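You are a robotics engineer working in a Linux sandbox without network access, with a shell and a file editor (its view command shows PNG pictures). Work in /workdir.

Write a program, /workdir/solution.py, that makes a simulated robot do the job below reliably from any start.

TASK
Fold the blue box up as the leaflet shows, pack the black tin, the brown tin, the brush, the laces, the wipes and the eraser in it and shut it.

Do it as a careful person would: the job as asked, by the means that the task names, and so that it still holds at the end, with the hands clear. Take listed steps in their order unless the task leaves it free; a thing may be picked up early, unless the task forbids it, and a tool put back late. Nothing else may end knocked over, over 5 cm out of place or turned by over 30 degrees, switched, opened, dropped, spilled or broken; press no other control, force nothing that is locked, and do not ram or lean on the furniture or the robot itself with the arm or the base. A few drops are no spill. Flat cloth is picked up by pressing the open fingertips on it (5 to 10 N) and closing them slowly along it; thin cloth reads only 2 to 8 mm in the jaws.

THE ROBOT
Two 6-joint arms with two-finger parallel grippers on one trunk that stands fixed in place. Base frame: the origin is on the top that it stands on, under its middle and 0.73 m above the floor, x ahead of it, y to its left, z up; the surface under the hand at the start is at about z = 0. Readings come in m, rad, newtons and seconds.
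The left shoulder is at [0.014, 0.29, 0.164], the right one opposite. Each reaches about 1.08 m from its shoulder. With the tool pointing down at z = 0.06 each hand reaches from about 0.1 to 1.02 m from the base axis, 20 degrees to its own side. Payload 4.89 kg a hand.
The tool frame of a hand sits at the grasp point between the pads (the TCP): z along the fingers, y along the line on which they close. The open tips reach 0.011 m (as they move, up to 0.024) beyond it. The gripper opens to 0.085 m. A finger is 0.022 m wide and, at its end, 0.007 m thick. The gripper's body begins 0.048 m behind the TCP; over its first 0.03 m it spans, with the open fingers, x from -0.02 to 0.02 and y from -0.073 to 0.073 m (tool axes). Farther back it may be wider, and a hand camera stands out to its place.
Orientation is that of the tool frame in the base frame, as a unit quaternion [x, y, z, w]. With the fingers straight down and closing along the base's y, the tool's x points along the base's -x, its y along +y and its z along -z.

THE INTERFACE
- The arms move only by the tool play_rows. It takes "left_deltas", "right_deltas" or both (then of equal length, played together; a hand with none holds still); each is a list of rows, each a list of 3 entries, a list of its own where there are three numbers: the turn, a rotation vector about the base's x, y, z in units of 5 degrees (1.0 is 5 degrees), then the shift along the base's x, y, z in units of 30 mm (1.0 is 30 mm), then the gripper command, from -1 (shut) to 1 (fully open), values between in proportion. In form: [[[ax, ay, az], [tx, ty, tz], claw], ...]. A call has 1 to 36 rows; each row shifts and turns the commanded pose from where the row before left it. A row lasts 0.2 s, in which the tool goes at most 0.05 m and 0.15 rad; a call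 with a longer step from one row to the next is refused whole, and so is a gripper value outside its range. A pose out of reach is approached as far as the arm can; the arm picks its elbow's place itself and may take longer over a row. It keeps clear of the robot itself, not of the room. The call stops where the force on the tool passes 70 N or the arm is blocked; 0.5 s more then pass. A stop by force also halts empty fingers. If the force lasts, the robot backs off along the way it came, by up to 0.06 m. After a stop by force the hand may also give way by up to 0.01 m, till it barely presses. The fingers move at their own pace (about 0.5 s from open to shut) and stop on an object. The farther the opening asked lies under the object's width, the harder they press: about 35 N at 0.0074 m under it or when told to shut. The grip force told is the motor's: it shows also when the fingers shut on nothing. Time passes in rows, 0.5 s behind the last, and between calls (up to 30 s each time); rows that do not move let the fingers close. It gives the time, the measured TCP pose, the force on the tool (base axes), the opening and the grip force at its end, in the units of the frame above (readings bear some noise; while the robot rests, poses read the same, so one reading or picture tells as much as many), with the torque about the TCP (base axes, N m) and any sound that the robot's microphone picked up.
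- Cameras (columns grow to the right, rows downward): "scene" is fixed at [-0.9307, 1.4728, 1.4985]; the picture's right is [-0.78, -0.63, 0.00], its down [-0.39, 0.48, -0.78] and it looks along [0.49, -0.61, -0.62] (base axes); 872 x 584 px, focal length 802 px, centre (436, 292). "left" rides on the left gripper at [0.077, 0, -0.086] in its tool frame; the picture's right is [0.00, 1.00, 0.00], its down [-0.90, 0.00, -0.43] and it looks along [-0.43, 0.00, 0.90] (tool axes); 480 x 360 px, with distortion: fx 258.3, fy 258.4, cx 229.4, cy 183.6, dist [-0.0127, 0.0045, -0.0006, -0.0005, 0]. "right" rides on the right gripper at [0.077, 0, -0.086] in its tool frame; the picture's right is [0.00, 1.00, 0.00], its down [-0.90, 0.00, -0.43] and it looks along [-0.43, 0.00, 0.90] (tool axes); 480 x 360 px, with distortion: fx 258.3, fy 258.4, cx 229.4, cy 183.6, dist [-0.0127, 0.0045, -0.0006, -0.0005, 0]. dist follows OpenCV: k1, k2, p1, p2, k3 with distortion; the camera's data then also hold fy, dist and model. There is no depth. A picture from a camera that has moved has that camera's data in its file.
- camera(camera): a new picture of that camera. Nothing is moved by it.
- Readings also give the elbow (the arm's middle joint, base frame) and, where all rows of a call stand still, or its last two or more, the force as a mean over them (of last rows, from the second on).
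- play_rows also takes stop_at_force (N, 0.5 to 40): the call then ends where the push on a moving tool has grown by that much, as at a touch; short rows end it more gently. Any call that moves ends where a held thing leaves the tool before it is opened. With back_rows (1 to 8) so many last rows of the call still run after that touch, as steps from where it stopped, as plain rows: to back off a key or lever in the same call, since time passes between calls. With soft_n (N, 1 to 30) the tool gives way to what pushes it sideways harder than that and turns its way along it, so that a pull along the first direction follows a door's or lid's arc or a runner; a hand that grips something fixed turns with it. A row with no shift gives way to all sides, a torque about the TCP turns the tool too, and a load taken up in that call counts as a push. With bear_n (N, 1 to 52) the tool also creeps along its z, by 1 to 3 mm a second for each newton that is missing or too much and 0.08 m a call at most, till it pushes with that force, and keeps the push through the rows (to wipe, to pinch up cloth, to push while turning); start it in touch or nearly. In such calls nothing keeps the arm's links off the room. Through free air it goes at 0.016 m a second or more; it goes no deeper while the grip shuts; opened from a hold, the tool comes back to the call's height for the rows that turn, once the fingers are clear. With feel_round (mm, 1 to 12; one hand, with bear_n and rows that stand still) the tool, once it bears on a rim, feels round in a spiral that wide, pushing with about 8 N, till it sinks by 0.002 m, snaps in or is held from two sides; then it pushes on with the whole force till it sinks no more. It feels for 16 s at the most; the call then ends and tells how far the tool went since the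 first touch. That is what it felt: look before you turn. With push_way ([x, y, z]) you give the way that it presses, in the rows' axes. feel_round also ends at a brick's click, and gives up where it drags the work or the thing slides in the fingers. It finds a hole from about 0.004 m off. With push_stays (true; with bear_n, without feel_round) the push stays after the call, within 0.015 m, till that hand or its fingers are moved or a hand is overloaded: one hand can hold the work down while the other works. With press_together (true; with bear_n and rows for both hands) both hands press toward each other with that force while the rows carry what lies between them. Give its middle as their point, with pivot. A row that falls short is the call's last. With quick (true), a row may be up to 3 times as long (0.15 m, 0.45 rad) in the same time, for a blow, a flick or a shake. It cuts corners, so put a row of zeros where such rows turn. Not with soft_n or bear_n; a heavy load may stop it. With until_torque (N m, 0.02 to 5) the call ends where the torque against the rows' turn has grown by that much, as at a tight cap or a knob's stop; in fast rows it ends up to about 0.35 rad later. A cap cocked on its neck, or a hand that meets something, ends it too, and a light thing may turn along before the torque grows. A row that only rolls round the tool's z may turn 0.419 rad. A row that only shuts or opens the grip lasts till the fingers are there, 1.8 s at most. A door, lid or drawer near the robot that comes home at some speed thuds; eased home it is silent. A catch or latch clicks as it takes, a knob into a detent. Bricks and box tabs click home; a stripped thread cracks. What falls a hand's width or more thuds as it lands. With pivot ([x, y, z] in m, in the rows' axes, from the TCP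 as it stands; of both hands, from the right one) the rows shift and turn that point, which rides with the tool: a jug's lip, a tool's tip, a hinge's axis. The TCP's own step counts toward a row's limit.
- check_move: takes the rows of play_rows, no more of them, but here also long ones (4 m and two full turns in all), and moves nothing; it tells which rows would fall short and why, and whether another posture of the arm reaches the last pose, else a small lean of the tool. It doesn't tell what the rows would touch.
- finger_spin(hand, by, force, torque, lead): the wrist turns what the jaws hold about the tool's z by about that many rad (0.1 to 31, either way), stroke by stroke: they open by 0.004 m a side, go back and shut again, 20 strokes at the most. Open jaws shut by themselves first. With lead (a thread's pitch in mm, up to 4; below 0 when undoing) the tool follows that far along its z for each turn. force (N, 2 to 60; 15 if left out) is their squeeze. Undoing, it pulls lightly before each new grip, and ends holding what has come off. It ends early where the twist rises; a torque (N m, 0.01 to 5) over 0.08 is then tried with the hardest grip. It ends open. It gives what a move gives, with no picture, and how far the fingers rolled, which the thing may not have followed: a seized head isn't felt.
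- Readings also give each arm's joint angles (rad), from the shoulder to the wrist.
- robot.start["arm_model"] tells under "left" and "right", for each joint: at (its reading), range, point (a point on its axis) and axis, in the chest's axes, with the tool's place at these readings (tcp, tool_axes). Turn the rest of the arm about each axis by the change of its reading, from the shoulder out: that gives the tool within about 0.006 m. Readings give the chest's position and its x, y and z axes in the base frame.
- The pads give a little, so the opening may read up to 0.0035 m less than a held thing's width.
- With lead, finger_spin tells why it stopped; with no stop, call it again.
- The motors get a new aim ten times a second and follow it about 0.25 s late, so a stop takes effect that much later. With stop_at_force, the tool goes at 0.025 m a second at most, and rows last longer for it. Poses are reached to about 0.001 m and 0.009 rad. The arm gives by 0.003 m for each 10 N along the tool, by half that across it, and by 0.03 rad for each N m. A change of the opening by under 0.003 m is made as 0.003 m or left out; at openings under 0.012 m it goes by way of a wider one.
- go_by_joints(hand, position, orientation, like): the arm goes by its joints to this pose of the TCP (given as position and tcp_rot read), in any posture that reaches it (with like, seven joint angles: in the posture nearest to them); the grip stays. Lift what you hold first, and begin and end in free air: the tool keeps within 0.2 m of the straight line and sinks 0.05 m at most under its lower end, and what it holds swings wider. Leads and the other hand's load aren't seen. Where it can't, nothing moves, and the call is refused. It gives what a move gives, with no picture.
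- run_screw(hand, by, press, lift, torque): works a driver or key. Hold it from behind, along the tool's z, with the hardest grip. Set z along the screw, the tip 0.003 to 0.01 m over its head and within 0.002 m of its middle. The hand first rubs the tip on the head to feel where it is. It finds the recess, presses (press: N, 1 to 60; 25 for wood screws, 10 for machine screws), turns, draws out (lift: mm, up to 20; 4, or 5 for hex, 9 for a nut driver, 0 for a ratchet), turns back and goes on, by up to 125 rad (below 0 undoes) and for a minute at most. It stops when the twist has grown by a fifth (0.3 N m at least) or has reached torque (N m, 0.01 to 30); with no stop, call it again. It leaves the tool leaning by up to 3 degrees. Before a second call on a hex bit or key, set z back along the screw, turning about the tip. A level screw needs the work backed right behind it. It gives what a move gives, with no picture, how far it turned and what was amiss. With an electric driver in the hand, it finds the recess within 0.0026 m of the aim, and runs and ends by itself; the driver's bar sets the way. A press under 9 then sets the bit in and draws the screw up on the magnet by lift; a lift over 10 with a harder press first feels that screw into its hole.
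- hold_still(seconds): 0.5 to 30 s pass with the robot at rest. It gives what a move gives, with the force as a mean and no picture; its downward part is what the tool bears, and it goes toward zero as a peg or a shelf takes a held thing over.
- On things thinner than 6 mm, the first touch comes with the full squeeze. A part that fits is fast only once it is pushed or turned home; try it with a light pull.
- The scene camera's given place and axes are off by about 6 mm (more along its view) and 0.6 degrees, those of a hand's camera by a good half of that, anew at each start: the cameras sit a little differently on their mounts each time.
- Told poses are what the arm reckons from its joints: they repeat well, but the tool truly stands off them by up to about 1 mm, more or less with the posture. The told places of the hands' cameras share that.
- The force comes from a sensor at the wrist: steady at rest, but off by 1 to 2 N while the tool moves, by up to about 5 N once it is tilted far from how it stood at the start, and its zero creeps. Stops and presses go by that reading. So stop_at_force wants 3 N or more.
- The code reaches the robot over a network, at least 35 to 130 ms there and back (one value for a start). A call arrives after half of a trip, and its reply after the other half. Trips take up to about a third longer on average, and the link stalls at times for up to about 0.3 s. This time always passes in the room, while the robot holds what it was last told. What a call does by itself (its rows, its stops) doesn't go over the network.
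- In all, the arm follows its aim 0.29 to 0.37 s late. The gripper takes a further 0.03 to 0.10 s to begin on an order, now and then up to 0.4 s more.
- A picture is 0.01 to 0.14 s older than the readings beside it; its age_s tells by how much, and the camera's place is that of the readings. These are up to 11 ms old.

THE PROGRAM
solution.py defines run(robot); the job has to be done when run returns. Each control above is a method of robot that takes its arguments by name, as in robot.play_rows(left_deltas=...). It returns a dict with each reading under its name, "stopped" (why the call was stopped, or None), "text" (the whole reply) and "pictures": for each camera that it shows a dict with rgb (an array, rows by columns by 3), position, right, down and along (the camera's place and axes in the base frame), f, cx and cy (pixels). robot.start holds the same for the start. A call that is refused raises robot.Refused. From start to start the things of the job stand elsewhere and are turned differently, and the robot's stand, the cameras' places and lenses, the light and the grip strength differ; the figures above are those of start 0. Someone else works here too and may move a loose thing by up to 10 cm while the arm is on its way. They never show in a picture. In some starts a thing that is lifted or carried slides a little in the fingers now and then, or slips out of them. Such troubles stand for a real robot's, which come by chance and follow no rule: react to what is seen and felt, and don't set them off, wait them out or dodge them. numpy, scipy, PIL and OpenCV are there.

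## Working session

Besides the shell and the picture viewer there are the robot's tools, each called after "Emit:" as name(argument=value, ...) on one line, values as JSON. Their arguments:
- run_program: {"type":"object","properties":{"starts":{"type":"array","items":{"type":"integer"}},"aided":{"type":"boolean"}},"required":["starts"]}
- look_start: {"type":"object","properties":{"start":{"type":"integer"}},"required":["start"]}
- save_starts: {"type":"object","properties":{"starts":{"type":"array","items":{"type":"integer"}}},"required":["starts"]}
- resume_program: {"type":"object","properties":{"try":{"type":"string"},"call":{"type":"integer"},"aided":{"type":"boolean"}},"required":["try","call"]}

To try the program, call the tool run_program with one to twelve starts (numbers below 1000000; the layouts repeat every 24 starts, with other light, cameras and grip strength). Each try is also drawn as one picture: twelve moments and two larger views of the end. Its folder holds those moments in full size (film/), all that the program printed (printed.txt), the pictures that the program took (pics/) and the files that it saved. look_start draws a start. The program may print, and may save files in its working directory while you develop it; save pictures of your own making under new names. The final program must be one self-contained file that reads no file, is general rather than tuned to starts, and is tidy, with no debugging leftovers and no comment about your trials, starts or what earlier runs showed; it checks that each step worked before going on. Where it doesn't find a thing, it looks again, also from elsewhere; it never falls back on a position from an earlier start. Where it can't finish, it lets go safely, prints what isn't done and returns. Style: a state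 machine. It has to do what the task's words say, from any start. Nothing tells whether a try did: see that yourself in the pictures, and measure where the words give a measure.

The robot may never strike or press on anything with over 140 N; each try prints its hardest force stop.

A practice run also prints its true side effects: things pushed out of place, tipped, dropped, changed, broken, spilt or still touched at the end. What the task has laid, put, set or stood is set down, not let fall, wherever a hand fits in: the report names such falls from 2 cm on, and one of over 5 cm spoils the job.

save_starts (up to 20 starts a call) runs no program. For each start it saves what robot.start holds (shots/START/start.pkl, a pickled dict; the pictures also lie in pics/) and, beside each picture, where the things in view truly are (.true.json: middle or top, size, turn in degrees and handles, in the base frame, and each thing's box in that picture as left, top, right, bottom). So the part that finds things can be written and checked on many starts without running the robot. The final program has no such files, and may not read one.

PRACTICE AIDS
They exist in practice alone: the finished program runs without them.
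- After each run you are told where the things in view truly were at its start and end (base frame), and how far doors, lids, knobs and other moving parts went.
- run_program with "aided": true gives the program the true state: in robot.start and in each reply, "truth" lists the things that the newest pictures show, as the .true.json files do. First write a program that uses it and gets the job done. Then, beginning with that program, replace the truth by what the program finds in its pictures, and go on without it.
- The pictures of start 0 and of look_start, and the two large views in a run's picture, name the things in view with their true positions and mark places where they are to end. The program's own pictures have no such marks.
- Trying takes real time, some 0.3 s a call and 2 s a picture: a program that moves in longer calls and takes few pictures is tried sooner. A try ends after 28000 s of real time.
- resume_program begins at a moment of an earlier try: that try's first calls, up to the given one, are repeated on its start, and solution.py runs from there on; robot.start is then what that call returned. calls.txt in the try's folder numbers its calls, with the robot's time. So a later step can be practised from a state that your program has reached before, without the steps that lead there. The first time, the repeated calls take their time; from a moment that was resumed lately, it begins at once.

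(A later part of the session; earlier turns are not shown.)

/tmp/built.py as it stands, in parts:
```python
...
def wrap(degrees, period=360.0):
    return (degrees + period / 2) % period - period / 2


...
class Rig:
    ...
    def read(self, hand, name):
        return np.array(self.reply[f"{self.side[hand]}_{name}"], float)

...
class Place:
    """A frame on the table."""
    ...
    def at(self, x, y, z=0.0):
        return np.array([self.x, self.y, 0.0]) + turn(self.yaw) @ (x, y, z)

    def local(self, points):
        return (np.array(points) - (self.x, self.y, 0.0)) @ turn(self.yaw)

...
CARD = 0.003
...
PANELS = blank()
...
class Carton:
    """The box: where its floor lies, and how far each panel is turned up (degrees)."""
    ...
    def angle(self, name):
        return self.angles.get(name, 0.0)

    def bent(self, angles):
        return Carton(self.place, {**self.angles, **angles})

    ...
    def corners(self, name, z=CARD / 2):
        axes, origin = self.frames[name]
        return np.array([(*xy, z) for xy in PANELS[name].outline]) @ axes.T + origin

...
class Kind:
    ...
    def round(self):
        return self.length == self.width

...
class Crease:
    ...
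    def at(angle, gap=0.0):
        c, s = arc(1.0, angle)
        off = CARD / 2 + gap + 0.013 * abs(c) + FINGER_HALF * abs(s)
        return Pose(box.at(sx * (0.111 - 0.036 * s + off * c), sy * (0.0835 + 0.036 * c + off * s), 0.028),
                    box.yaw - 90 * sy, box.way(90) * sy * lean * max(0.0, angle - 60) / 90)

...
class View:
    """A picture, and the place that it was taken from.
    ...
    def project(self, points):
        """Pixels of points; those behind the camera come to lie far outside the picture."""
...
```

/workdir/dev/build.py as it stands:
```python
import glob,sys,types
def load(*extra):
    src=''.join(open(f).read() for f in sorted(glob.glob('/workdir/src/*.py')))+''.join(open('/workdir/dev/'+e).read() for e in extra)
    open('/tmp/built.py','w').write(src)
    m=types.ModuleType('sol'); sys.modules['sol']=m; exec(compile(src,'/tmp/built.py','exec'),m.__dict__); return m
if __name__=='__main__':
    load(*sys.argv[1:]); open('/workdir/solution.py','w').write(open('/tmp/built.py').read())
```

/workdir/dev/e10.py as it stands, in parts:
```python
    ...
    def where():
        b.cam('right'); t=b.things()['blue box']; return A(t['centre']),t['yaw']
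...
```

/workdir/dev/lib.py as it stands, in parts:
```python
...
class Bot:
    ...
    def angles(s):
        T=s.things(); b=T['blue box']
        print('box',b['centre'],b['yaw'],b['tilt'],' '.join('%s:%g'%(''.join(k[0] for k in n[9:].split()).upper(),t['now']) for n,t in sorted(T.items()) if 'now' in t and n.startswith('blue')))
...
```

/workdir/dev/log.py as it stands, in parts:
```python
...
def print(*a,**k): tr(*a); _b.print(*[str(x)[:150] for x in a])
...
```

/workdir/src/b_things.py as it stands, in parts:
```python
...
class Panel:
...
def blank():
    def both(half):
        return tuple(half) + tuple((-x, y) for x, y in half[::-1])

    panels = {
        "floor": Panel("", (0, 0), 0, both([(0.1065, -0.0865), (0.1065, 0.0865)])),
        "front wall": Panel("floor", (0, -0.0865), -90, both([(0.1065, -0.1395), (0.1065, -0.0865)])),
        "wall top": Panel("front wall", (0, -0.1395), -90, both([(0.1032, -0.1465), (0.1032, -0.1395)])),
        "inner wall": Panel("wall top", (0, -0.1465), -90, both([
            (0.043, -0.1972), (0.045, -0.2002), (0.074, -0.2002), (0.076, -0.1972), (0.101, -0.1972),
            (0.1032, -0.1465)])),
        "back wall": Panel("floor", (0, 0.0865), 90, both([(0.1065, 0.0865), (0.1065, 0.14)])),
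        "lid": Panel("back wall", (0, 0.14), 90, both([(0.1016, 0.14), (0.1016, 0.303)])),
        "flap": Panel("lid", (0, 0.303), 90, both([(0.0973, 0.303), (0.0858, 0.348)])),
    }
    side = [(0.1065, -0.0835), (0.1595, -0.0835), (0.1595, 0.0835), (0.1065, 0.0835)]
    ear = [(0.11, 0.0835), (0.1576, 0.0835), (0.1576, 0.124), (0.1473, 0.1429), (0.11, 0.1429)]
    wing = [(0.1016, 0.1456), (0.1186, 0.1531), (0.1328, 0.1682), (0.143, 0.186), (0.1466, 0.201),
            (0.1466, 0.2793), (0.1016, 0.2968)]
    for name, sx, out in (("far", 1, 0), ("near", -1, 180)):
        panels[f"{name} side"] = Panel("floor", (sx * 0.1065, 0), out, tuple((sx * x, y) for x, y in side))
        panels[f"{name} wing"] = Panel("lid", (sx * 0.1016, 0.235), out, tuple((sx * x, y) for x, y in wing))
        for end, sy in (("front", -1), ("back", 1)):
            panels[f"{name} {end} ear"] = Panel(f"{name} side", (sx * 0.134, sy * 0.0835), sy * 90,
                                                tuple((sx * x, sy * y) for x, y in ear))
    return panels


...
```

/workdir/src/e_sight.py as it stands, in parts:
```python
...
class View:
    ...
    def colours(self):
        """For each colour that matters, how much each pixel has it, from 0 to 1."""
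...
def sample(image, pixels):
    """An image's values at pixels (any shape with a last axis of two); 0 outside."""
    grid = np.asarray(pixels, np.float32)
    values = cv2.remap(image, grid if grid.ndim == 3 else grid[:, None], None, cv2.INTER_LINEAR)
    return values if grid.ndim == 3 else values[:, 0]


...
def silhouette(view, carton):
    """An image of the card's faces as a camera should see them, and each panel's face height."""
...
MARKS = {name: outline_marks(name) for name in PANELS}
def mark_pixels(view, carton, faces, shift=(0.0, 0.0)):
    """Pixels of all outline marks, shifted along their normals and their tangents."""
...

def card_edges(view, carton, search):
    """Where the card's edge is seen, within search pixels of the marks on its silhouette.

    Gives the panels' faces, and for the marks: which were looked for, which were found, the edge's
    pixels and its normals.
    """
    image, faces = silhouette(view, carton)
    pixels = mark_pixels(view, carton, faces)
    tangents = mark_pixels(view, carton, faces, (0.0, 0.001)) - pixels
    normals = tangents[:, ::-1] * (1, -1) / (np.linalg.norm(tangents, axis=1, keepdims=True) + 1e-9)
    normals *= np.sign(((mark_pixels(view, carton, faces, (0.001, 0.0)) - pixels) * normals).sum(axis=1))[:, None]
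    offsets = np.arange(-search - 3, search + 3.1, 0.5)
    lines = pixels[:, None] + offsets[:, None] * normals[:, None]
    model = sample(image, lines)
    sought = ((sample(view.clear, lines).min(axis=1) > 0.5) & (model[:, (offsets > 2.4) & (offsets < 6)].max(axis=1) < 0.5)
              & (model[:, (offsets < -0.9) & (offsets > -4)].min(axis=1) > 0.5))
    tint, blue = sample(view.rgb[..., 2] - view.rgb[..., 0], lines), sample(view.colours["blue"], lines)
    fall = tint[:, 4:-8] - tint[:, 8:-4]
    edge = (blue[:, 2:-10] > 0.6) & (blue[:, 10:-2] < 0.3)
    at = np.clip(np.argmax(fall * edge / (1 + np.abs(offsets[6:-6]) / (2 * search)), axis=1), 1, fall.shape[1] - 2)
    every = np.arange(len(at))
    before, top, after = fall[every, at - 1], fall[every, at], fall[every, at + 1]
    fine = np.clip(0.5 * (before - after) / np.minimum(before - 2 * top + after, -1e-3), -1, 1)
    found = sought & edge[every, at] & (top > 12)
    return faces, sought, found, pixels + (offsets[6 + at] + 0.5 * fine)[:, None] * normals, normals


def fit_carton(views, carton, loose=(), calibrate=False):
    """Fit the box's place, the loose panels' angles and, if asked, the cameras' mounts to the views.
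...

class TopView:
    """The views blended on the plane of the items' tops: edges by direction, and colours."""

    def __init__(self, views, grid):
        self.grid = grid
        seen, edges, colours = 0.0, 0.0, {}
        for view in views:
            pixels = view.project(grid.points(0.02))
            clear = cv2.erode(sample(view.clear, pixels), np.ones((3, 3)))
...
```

View /tmp/a.png

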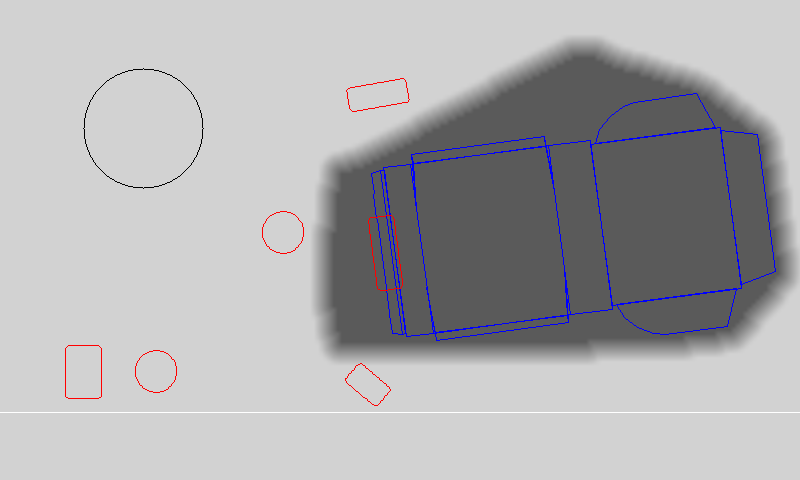

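```bash
cd /workdir; ls -la runs/*/log.pkl; cat > dev/logs.py <<'EOF'
import pickle,glob,numpy as np,cv2
NAMES={'far side':'S','near side':'S'}
def view(S,d):
    v=S.View.__new__(S.View); v.__dict__.update(d); v.rgb=np.float32(d['rgb']); v.clear=np.float32(d['clear']); v.mount=d['mount'].copy(); return v
def truth(S,e):
    T=e['truth']; m=-1. if e['mirrored'] else 1.; b=T['blue box']
    place=S.Place(b['centre'][0],b['centre'][1]*m,S.wrap(b['yaw'] if m>0 else 180-b['yaw']))
    far,near=('left','right') if e['mirrored'] else ('right','left')
    A={}
    for n in S.PANELS:
        k='blue box '+n.replace('far',far).replace('near',near).replace('wing','lid wing').replace('flap','lid flap')
        if k in T and 'now' in T[k]: A[n]=T[k]['now']
    return S.Carton(place,A)
def entries(S,pat,kind='look'):
    for f in sorted(glob.glob('/workdir/runs/%s/log.pkl'%pat)):
        for i,e in enumerate(pickle.load(open(f,'rb'))):
            if e['kind']==kind and 'blue box' in e['truth']:
                yield f.split('/')[-2],i,e,[view(S,d) for d in e['views']],S.Carton(S.Place(*e['expected'][0]),e['expected'][1]),truth(S,e)
def draw(S,v,c,col=(255,255,0),k=1):
    im=cv2.resize(np.uint8(v.rgb),None,fx=k,fy=k,interpolation=cv2.INTER_CUBIC)
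    if c:
        for n in S.PANELS: cv2.polylines(im,[np.int32(((v.project(c.corners(n))+.5)*k-.5)*16)],1,col,1,cv2.LINE_AA,4)
    return im[...,::-1]
def sheet(ims,cols,path='/tmp/a.jpg'):
    ims=list(ims)
    while len(ims)%cols: ims.append(ims[0]*0)
    cv2.imwrite(path,np.vstack([np.hstack(ims[i:i+cols]) for i in range(0,len(ims),cols)]),[1,92])
EOF
cat > /tmp/v1.py <<'EOF'
import sys; sys.path.insert(0,'/workdir/dev')
import build,logs,numpy as np
S=build.load('dbg.py'); ims=[]
for run,i,e,views,exp,tr in logs.entries(S,'062_start9'):
    print(i,e['subject'],{k:round(v) for k,v in tr.angles.items() if abs(v)>1})
    if e['subject'] in('near back ear','flap','lid') : ims+=[logs.draw(S,v,None) for v in views]
logs.sheet(ims[-8:],4)
EOF
python /tmp/v1.py | cut -c1-150
```

```text
-rw-r--r-- 1 agent agent 48585926 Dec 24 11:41 runs/057_start0/log.pkl
-rw-r--r-- 1 agent agent  1388214 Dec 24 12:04 runs/058_start0/log.pkl
-rw-r--r-- 1 agent agent  1388244 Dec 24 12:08 runs/059_start0/log.pkl
-rw-r--r-- 1 agent agent  1388124 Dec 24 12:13 runs/060_start0/log.pkl
-rw-r--r-- 1 agent agent  2776070 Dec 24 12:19 runs/061_start0/log.pkl
-rw-r--r-- 1 agent agent 40949101 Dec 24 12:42 runs/062_start1/log.pkl
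-rw-r--r-- 1 agent agent  6938551 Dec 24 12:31 runs/062_start12/log.pkl
-rw-r--r-- 1 agent agent 52063267 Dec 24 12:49 runs/062_start2/log.pkl
-rw-r--r-- 1 agent agent 56916032 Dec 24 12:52 runs/062_start21/log.pkl
-rw-r--r-- 1 agent agent  2776547 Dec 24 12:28 runs/062_start6/log.pkl
-rw-r--r-- 1 agent agent 44426371 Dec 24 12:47 runs/062_start9/log.pkl
-rw-r--r-- 1 agent agent  1388078 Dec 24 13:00 runs/063_start12/log.pkl
-rw-r--r-- 1 agent agent  1388240 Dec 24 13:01 runs/063_start21/log.pkl
-rw-r--r-- 1 agent agent  1388566 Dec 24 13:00 runs/063_start6/log.pkl
-rw-r--r-- 1 agent agent  1387780 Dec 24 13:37 runs/067_start1/log.pkl
-rw-r--r-- 1 agent agent  1387780 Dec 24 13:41 runs/068_start1/log.pkl
-rw-r--r-- 1 agent agent  2775632 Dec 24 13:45 runs/069_start1/log.pkl
1 far side {'far side': 79}
3 near side {'far side': 79}
5 near side {'far side': 79, 'near side': 77}
7 far back ear {'far side': 79, 'near side': 76}
9 far back ear {'far side': 79, 'far back ear': 86, 'near side': 76}
11 far front ear {'far side': 80, 'far front ear': 84, 'far back ear': 86, 'near side': 76}
13 near back ear {'far side': 79, 'far front ear': 84, 'far back ear': 86, 'near side': 77, 'near back ear': 89}
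15 near front ear {'far side': 79, 'far front ear': 84, 'far back ear': 86, 'near side': 77, 'near front ear': 88, 'near back ear': 89}
17 inner wall {'wall top': 1, 'inner wall': 56, 'far side': 79, 'far front ear': 84, 'far back ear': 86, 'near side': 77, 'near front ear': 88, 'near 
19 front wall {'front wall': 50, 'wall top': 1, 'inner wall': 26, 'far side': 78, 'far front ear': 84, 'far back ear': 86, 'near side': 77, 'near fron
21 tabs {'front wall': 90, 'wall top': 93, 'inner wall': 86, 'far side': 90, 'far front ear': 90, 'far back ear': 86, 'near side': 90, 'near front ear
23 far wing {'front wall': 90, 'wall top': 91, 'inner wall': 88, 'far side': 90, 'far front ear': 90, 'far back ear': 86, 'near side': 90, 'near front
25 far wing {'front wall': 90, 'wall top': 91, 'inner wall': 88, 'far side': 90, 'far wing': 93, 'far front ear': 90, 'far back ear': 85, 'near side':
27 near wing {'front wall': 90, 'wall top': 91, 'inner wall': 88, 'far side': 90, 'far wing': 93, 'far front ear': 90, 'far back ear': 85, 'near side'
29 flap {'front wall': 90, 'wall top': 89, 'inner wall': 90, 'far side': 90, 'far wing': 93, 'far front ear': 90, 'far back ear': 85, 'near side': 90,
31 flap {'front wall': 90, 'wall top': 89, 'inner wall': 90, 'flap': 60, 'far side': 90, 'far wing': 93, 'far front ear': 90, 'far back ear': 85, 'nea
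33 lid {'front wall': 90, 'wall top': 87, 'inner wall': 92, 'back wall': 88, 'lid': 93, 'flap': 87, 'far side': 90, 'far wing': 92, 'far front ear': 9
```

View /tmp/a.jpg

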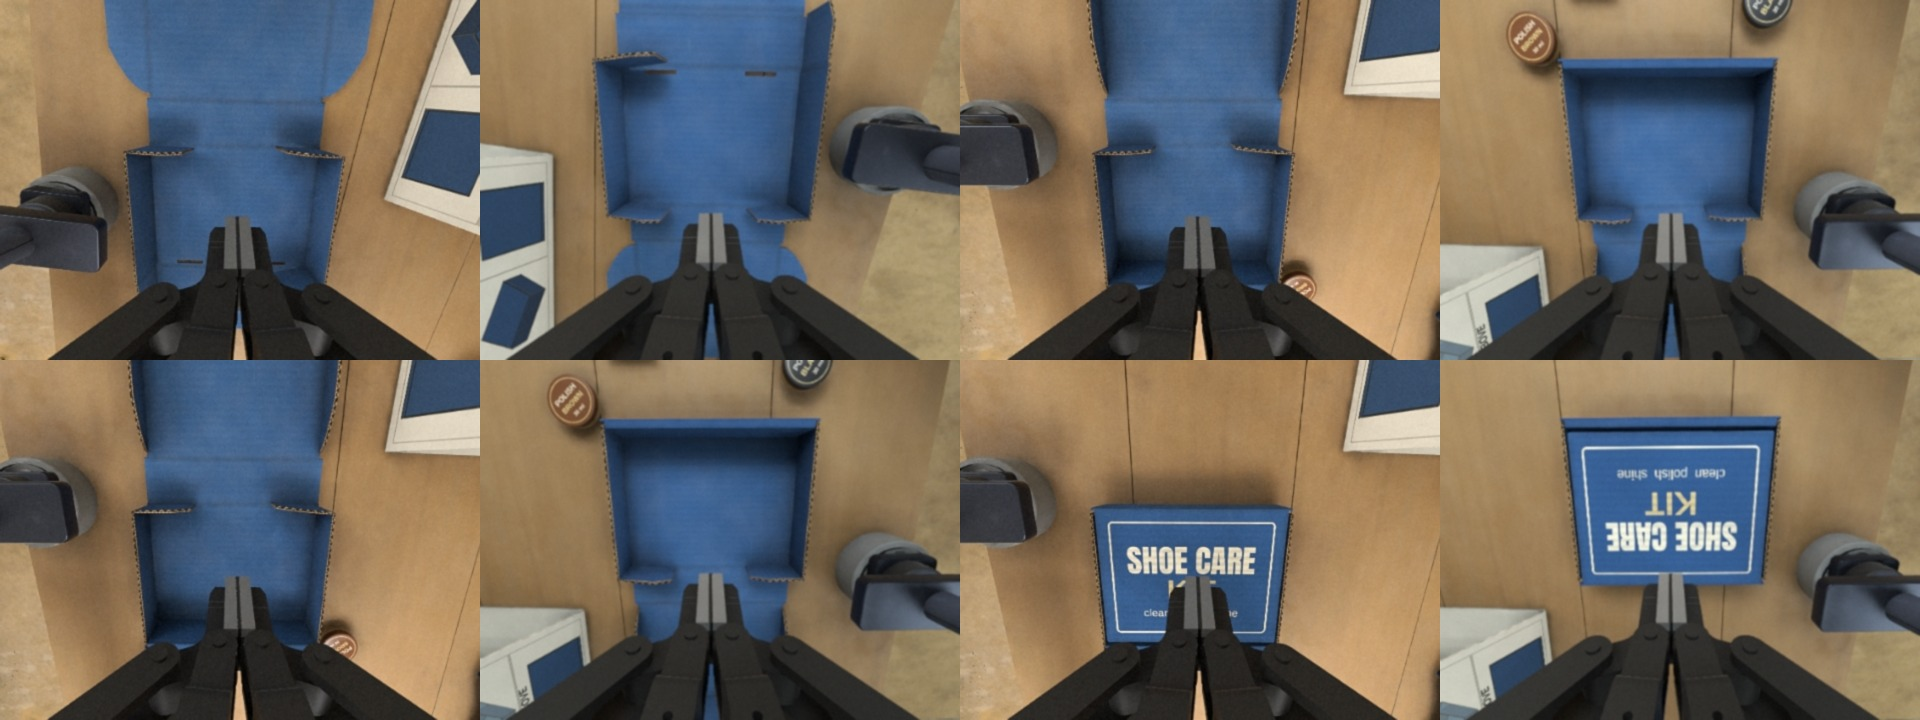

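```bash
cd /workdir && python - <<'EOF'
p='src/e_sight.py'; s=open(p).read()
s=s.replace('''class TopView:''','''def panel_angle(views, carton, name):
    """How far a panel is turned up: the angle at which most of its edges, and of those that ride on it, are seen."""
    riders = [name]
    for other_name, panel in PANELS.items():
        if panel.parent in riders:
            riders.append(other_name)
    chosen = np.concatenate([np.full(len(marks), panel in riders) for panel, marks in MARKS.items()])
    middles = dict.fromkeys(PANELS, CARD / 2)

    def share(angle):
        model, seen, sought = carton.bent({name: angle}), 0.0, 20.0
        for view in views:
            pixels, normals = (part[chosen] for part in mark_lines(view, model, middles))
            lines = pixels[:, None] + np.array([-3.5, -0.8, 0.0, 0.8, 3.5])[:, None] * normals[:, None]
            blue, clear = sample(view.colours["blue"], lines), sample(view.clear, lines).min(axis=1) > 0.5
            seen += (clear * np.maximum(blue[:, ::4].max(axis=1) - blue[:, 1:4].min(axis=1), 0)).sum()
            sought += clear.sum()
        return seen / sought

    angles = np.arange(-8.0, 121.0, 2.0)
    shares = np.convolve([share(angle) for angle in angles], (1, 2, 3, 2, 1), "same")
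    return float(angles[np.argmax(shares)])


class TopView:''')
s=s.replace('''def card_edges(view''','''def mark_lines(view, carton, faces):
    """Pixels of all outline marks, and the outline's outward normals there."""
    pixels = mark_pixels(view, carton, faces)
    tangents = mark_pixels(view, carton, faces, (0.0, 0.001)) - pixels
    normals = tangents[:, ::-1] * (1, -1) / (np.linalg.norm(tangents, axis=1, keepdims=True) + 1e-9)
    inward = ((mark_pixels(view, carton, faces, (0.001, 0.0)) - pixels) * normals).sum(axis=1) < 0
    return pixels, np.where(inward[:, None], -normals, normals)


def card_edges(view''')
old=s[s.index("    pixels = mark_pixels(view, carton, faces)\n    tangents",s.index('def card_edges')):s.index("    offsets = np.arange(-search - 3")]
i=s.index('def card_edges'); s=s[:i]+s[i:].replace(old,"    pixels, normals = mark_lines(view, carton, faces)\n",1)
open(p,'w').write(s)
EOF
cat > /tmp/v2.py <<'EOF'
import sys,time,collections; sys.path.insert(0,'/workdir/dev')
import build,logs,numpy as np
S=build.load('dbg.py'); R=collections.defaultdict(list)
ORDER=[n for n in S.STEPS if n in S.PANELS]
for run,i,e,views,exp,tr in logs.entries(S,sys.argv[1]):
    c,share=S.fit_carton(views,exp,[n for n in('far side','near side') if exp.angle(n)])
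    sub=e['subject']
    if sub not in S.STEPS or sub in S.KINDS: continue
    names=['front wall'] if sub=='tabs' else [sub]
    if sub in ORDER and exp.angle(sub): names+=[n for n in ORDER if not exp.angle(n)][:1]
    for n in names:
        t=time.time(); a=S.panel_angle(views,c,n); R[n].append('%.0f>%.0f'%(tr.angle(n),a))
    R['_'+sub].append('(%.1f %.1f)'%tuple(tr.place.local(c.place.at(0,0))[:2]*1e3))
for n in sorted(R): print(n,*R[n])
print(time.time()-t)
EOF
time python /tmp/v2.py '0[56][27]_*'
```

```text
_far back ear (0.4 0.8) (0.0 1.0) (-0.3 -0.9) (-0.0 -0.0) (-1.0 0.6) (-0.9 0.7) (-0.3 0.7) (0.1 1.2) (0.1 -0.8) (0.2 -1.7)
_far front ear (0.3 0.8) (0.5 -0.3) (-0.0 -0.8) (-0.7 1.6) (0.3 -1.1)
_far side (-0.2 -0.2) (-0.4 -0.7) (-0.3 -0.2) (-1.2 -0.0) (-0.9 1.3) (0.2 -1.7)
_far wing (0.3 -0.1) (-0.1 0.0) (-0.5 -2.8) (-0.5 -2.6) (-0.7 0.8) (-0.7 0.0) (-0.5 -2.2) (-0.2 -2.7)
_flap (0.0 0.1) (0.5 -0.4) (-0.3 -3.0) (-0.5 -3.3) (-0.1 0.3) (-0.6 -1.5) (-0.7 -1.4) (-0.6 0.0) (0.3 -2.7) (0.3 -2.0)
_front wall (0.8 0.7) (0.2 0.5) (-0.5 -0.4) (-1.1 1.4) (0.2 -1.2)
_inner wall (0.3 0.1) (0.0 0.2) (-0.4 0.1) (-0.4 1.6) (-0.1 -1.2)
_lid (0.2 0.1) (-1.7 0.6) (1.8 -1.9)
_near back ear (0.5 0.1) (0.8 0.5) (0.3 -0.6) (0.0 0.9) (0.1 -1.0)
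_near front ear (0.3 0.5) (-0.5 0.3) (-0.5 -0.3) (-0.6 1.2) (-0.1 -1.3)
_near side (-0.1 0.7) (1.0 0.8) (-0.7 -0.5) (-0.1 -0.4) (-1.3 -0.2) (-1.2 0.5) (-1.0 0.9) (-3.7 1.0) (-0.3 1.2) (-0.6 -0.8) (-0.6 -1.3)
_near wing (0.9 -0.6) (-1.0 -2.2) (-0.6 -3.1) (-0.2 0.1) (-0.2 -2.0)
_tabs (0.3 -0.7) (0.1 -0.9) (0.4 27.6) (-0.6 0.5) (-0.7 -2.9) (-0.6 -0.2) (-0.3 -2.8)
far back ear -0>2 -0>2 86>88 -0>2 -0>2 85>88 -1>0 -1>0 85>86 -1>0 -1>0 85>86 -0>2 -0>0 86>86
far front ear 0>2 86>88 -0>2 87>88 -1>2 87>88 -1>0 87>96 -0>2 84>86
far side 79>80 79>80 0>4 0>4 79>80 80>80 79>80
far wing 0>8 0>6 94>94 0>6 0>6 0>6 94>94 0>6 0>6 94>96 0>4 0>4 93>94
flap 0>-8 0>-8 58>-8 0>-8 0>-8 60>-8 0>-8 0>-8 0>-8 0>-8 59>-8 0>-8 0>-8 60>-8
front wall 1>92 51>92 90>82 1>92 50>92 52>64 52>58 45>80 0>92 51>92 90>82 1>92 51>92 90>82 1>90 50>90 90>82
inner wall -0>62 58>80 -0>78 57>86 57>92 -0>92 59>118 -0>90 56>116
lid 0>34 93>86 0>32 93>86 0>34 0>30 93>86
near back ear 0>2 88>90 0>0 88>90 0>2 88>88 0>0 87>88 0>2 89>90
near front ear -0>2 87>96 0>2 87>90 -0>2 88>88 0>2 87>98 -0>2 88>96
near side 0>4 0>4 78>78 0>4 0>8 77>78 0>4 0>4 76>78 0>4 0>4 13>20 75>76 0>4 0>4 77>78
near wing 0>8 92>92 0>2 0>2 90>94 0>6 92>92 0>4 93>94
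0.3434464931488037
real	0m58.315s
user	0m57.958s
sys	0m0.395s
```

```bash
cd /workdir && python - <<'EOF'
p='src/e_sight.py'; s=open(p).read()
old=s[s.index('def panel_angle'):s.index('class TopView')]
new='''def panel_angle(views, carton, name):
    """How far a panel is turned up: the angle at which its edges show best and the box covers what is blue."""
    chosen = np.concatenate([np.full(len(marks), panel == name) for panel, marks in MARKS.items()])
    middles = dict.fromkeys(PANELS, CARD / 2)

    def fitness(angle):
        model, seen, sought, wrong = carton.bent({name: angle}), 0.0, 20.0, 0.0
        for view in views:
            pixels, normals = (part[chosen] for part in mark_lines(view, model, middles))
            lines = pixels[:, None] + np.array([-3.5, -0.8, 0.0, 0.8, 3.5])[:, None] * normals[:, None]
            blue, clear = sample(view.colours["blue"], lines), sample(view.clear, lines).min(axis=1) > 0.5
            seen += (clear * np.maximum(blue[:, ::4].max(axis=1) - blue[:, 1:4].min(axis=1), 0)).sum()
            sought += clear.sum()
            wrong += (view.clear * np.abs(silhouette(view, model)[0] - view.colours["blue"])).sum()
        return seen / sought - wrong / 1500

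    angles = np.arange(-8.0, 121.0, 2.0)
    return float(angles[2 + np.argmax(np.convolve([fitness(angle) for angle in angles], (1, 2, 3, 2, 1), "valid"))])


'''
s=s.replace(old,new); open(p,'w').write(s)
EOF
time python /tmp/v2.py '0[56][27]_*' | grep -v '^_'
```

```text
far back ear -0>4 -0>2 86>88 -0>4 -0>2 85>88 -1>2 -1>2 85>86 -1>2 -1>2 85>86 -0>2 -0>2 86>88
far front ear 0>2 86>96 -0>2 87>98 -1>2 87>88 -1>2 87>96 -0>2 84>98
far side 79>80 79>82 0>-2 0>-2 79>82 80>82 79>82
far wing 0>4 0>2 94>96 0>2 0>2 0>0 94>96 0>2 0>2 94>96 0>0 0>0 93>96
flap 0>-4 0>-4 58>-4 0>-4 0>-4 60>-4 0>-4 0>-4 0>-4 0>-4 59>-4 0>-4 0>-4 60>-4
front wall 1>4 51>48 90>90 1>4 50>50 52>64 52>52 45>64 0>0 51>48 90>90 1>6 51>50 90>90 1>6 50>48 90>90
inner wall -0>6 58>74 -0>4 57>84 57>68 -0>66 59>86 -0>14 56>68
lid 0>-4 93>112 0>-4 93>110 0>-4 0>-4 93>112
near back ear 0>4 88>90 0>2 88>90 0>4 88>90 0>2 87>88 0>4 89>90
near front ear -0>2 87>96 0>2 87>96 -0>2 88>88 0>2 87>98 -0>2 88>96
near side 0>-2 0>-2 78>80 0>-2 0>-2 77>78 0>-2 0>-2 76>80 0>-2 0>-2 13>0 75>78 0>-2 0>-2 77>80
near wing 0>2 92>94 0>46 0>-2 90>94 0>2 92>94 0>2 93>96
0.4026792049407959
real	1m29.985s
user	1m29.708s
sys	0m0.237s
```

```bash
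cd /workdir && python - <<'EOF'
p='src/b_things.py'; s=open(p).read()
s=s.replace("both([(0.1032, -0.1465), (0.1032, -0.1395)])","both([(0.1032, -0.148), (0.1032, -0.138)])")
open(p,'w').write(s)
EOF
cat > /tmp/v3.py <<'EOF'
import sys,time,collections; sys.path.insert(0,'/workdir/dev')
import build,logs,numpy as np
S=build.load('dbg.py'); R=collections.defaultdict(list)
for run,i,e,views,exp,tr in logs.entries(S,sys.argv[1],sys.argv[2]):
    if sys.argv[2]=='look' and exp.angle('wall top')<60: continue
    c,share=S.fit_carton(views,exp,[n for n in('far side','near side') if exp.angle(n)] if sys.argv[2]=='look' else ())
    R[run].append('%s(%.1f %.1f %.1f|%.2f)'%(''.join(w[0] for w in e['subject'].split()),*tr.place.local(c.place.at(0,0))[:2]*1e3,c.place.yaw-tr.place.yaw,share))
for n in sorted(R): print(n,*R[n])
EOF
python /tmp/v3.py '0[56][27]_*' look; echo; python /tmp/v3.py '0[56][27]_*' glance
```

```text
057_start0 t(0.3 0.7 -0.5|0.90) fw(0.3 1.3 -0.1|0.92) fw(-0.1 1.5 0.0|0.91) nw(0.9 0.8 0.1|0.89) f(-0.0 1.5 0.1|0.89) f(0.5 1.0 -0.1|0.88) l(-0.1 1.4 -0.4|0.94)
062_start2 t(-0.6 -1.4 -0.2|0.88) fw(-0.6 -1.3 -0.0|0.90) fw(-0.7 -1.1 -0.2|0.82) nw(-0.9 -0.6 -0.1|0.91) nw(-0.4 -1.5 0.1|0.87) f(-0.2 -1.4 0.6|0.88) f(-0.7 -1.8 0.1|0.88) bt(-1.0 -1.6 0.1|0.87) l(-0.1 0.5 0.3|0.87)
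062_start21 t(-0.5 1.2 -0.2|0.91) fw(-0.8 2.3 -0.2|0.89) fw(-0.7 1.5 -0.1|0.86) nw(-0.2 1.6 0.0|0.88) f(-0.2 1.8 0.1|0.88) f(-0.8 1.4 0.2|0.83) f(-0.9 1.5 0.1|0.82) f(-0.6 1.5 -0.1|0.89) w(-0.5 1.2 -0.1|0.83) w(-0.7 1.1 -0.1|0.86) w(-0.4 1.4 -0.1|0.85) w(-0.6 1.2 -0.1|0.85)
062_start9 t(-0.3 -1.4 -0.3|0.93) fw(-0.4 -0.7 -0.2|0.92) fw(-0.1 -1.3 -0.1|0.91) nw(-0.1 -0.5 -0.0|0.91) f(0.3 -1.1 -0.1|0.89) f(0.3 -0.5 -0.5|0.89) l(1.8 -1.1 -0.6|0.96)

057_start0 fs(0.7 -0.3 0.1|0.98) ns(-0.7 -0.9 0.2|1.00) ns(-5.5 -0.3 -0.3|0.50) fbe(-0.0 1.1 -0.7|0.75) fbe(-0.0 0.6 -0.5|0.83) ffe(-0.3 1.0 -0.3|0.92) nbe(1.3 0.7 0.3|0.88) nfe(0.5 -0.1 0.2|0.87) iw(0.6 -0.4 -0.4|0.93) fw(0.4 1.7 -0.6|0.71) t(1.0 -0.6 -0.5|0.83) fw(1.0 0.7 -0.5|0.97) fw(-0.5 0.7 -0.1|0.97) nw(0.0 0.9 0.0|0.93) f(1.6 0.7 0.1|0.98) f(-1.2 0.6 -0.0|0.95) l(0.8 0.8 0.1|0.70)
062_start1 fs(-0.6 -0.5 0.3|0.97) ns(-0.3 -0.9 0.2|0.67) ns(-0.4 -1.4 0.2|0.95) fbe(-0.3 -2.0 0.1|0.78) fbe(-0.1 -1.6 -0.4|0.93) ffe(0.3 0.5 -0.6|0.88) nbe(1.3 -1.1 0.6|0.88) nfe(0.2 0.1 0.0|0.94) iw(-0.2 -0.8 -0.2|0.94) fw(0.1 -0.4 -0.3|0.84) t(0.5 -1.5 -0.3|0.75) t(-0.0 0.7 -0.2|0.83) t(0.6 -1.8 -0.6|0.74)
062_start2 iw(-0.9 -2.7 0.3|0.84) fs(-0.4 -0.5 0.6|0.96) fs(-0.6 -0.2 -0.2|0.86) ns(-1.8 -2.6 0.2|0.94) ns(-0.8 -1.2 0.4|0.86) fbe(-1.7 -2.7 0.2|0.92) fbe(-1.7 0.2 -0.3|0.77) ffe(0.3 -0.4 0.5|0.88) nbe(-1.0 -1.4 -0.6|0.70) nfe(-0.2 -0.7 -0.0|0.78) fw(-0.8 -0.6 -0.1|0.76) t(-1.2 -1.1 -0.2|0.55) fw(-2.4 -1.3 -0.2|0.97) fw(0.1 1.3 -0.1|0.62) nw(1.0 -1.3 -0.1|0.77) nw(1.3 -1.2 -0.1|0.79) f(-1.6 -1.1 0.1|0.66) f(-0.5 -0.0 0.5|0.85) l(-2.4 -1.4 -0.2|0.71)
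062_start21 fs(-1.2 0.7 0.2|0.99) ns(-1.2 1.3 0.1|0.97) ns(-1.1 0.5 -0.4|0.77) ns(7.1 0.3 -0.3|0.50) fbe(-1.1 1.5 -0.7|0.62) fbe(-0.5 -1.0 0.3|0.86) ffe(-0.1 1.5 -0.1|0.96) nbe(-0.4 1.4 0.1|0.92) nfe(-0.1 0.7 0.1|0.96) iw(-0.5 1.0 0.5|0.94) fw(-0.0 2.0 0.6|0.78) t(-0.8 1.4 0.4|0.83) fw(1.4 -0.1 -0.2|0.74) fw(-0.5 0.7 -0.1|0.95) nw(-1.5 0.5 -0.1|0.97) f(1.6 -0.1 0.0|0.64) f(-0.3 0.9 0.1|0.95) f(-0.9 1.1 0.2|0.96) f(-1.4 0.9 0.1|0.94)
062_start9 fs(0.3 -0.9 0.2|0.99) ns(-0.3 -1.9 -0.7|0.98) ns(-5.0 -2.5 -0.4|0.62) fbe(-1.6 -1.4 -0.8|0.98) fbe(-0.3 -0.8 -0.9|0.76) ffe(0.9 -1.0 0.1|0.92) nbe(0.9 -1.9 0.2|0.90) nfe(0.5 -1.6 -0.3|0.95) iw(0.9 -1.3 -0.7|0.88) fw(0.7 -1.3 -0.7|0.79) t(1.0 -2.4 -0.6|0.74) fw(0.3 -1.5 -0.2|1.00) fw(-1.2 -0.2 -0.4|0.87) nw(-1.2 -1.4 -0.3|0.92) f(0.2 -0.5 0.0|0.82) f(-0.8 -1.7 -0.3|0.92) l(0.5 -0.8 -0.5|0.97)
067_start1 t(0.7 -1.5 -0.3|0.75)
```

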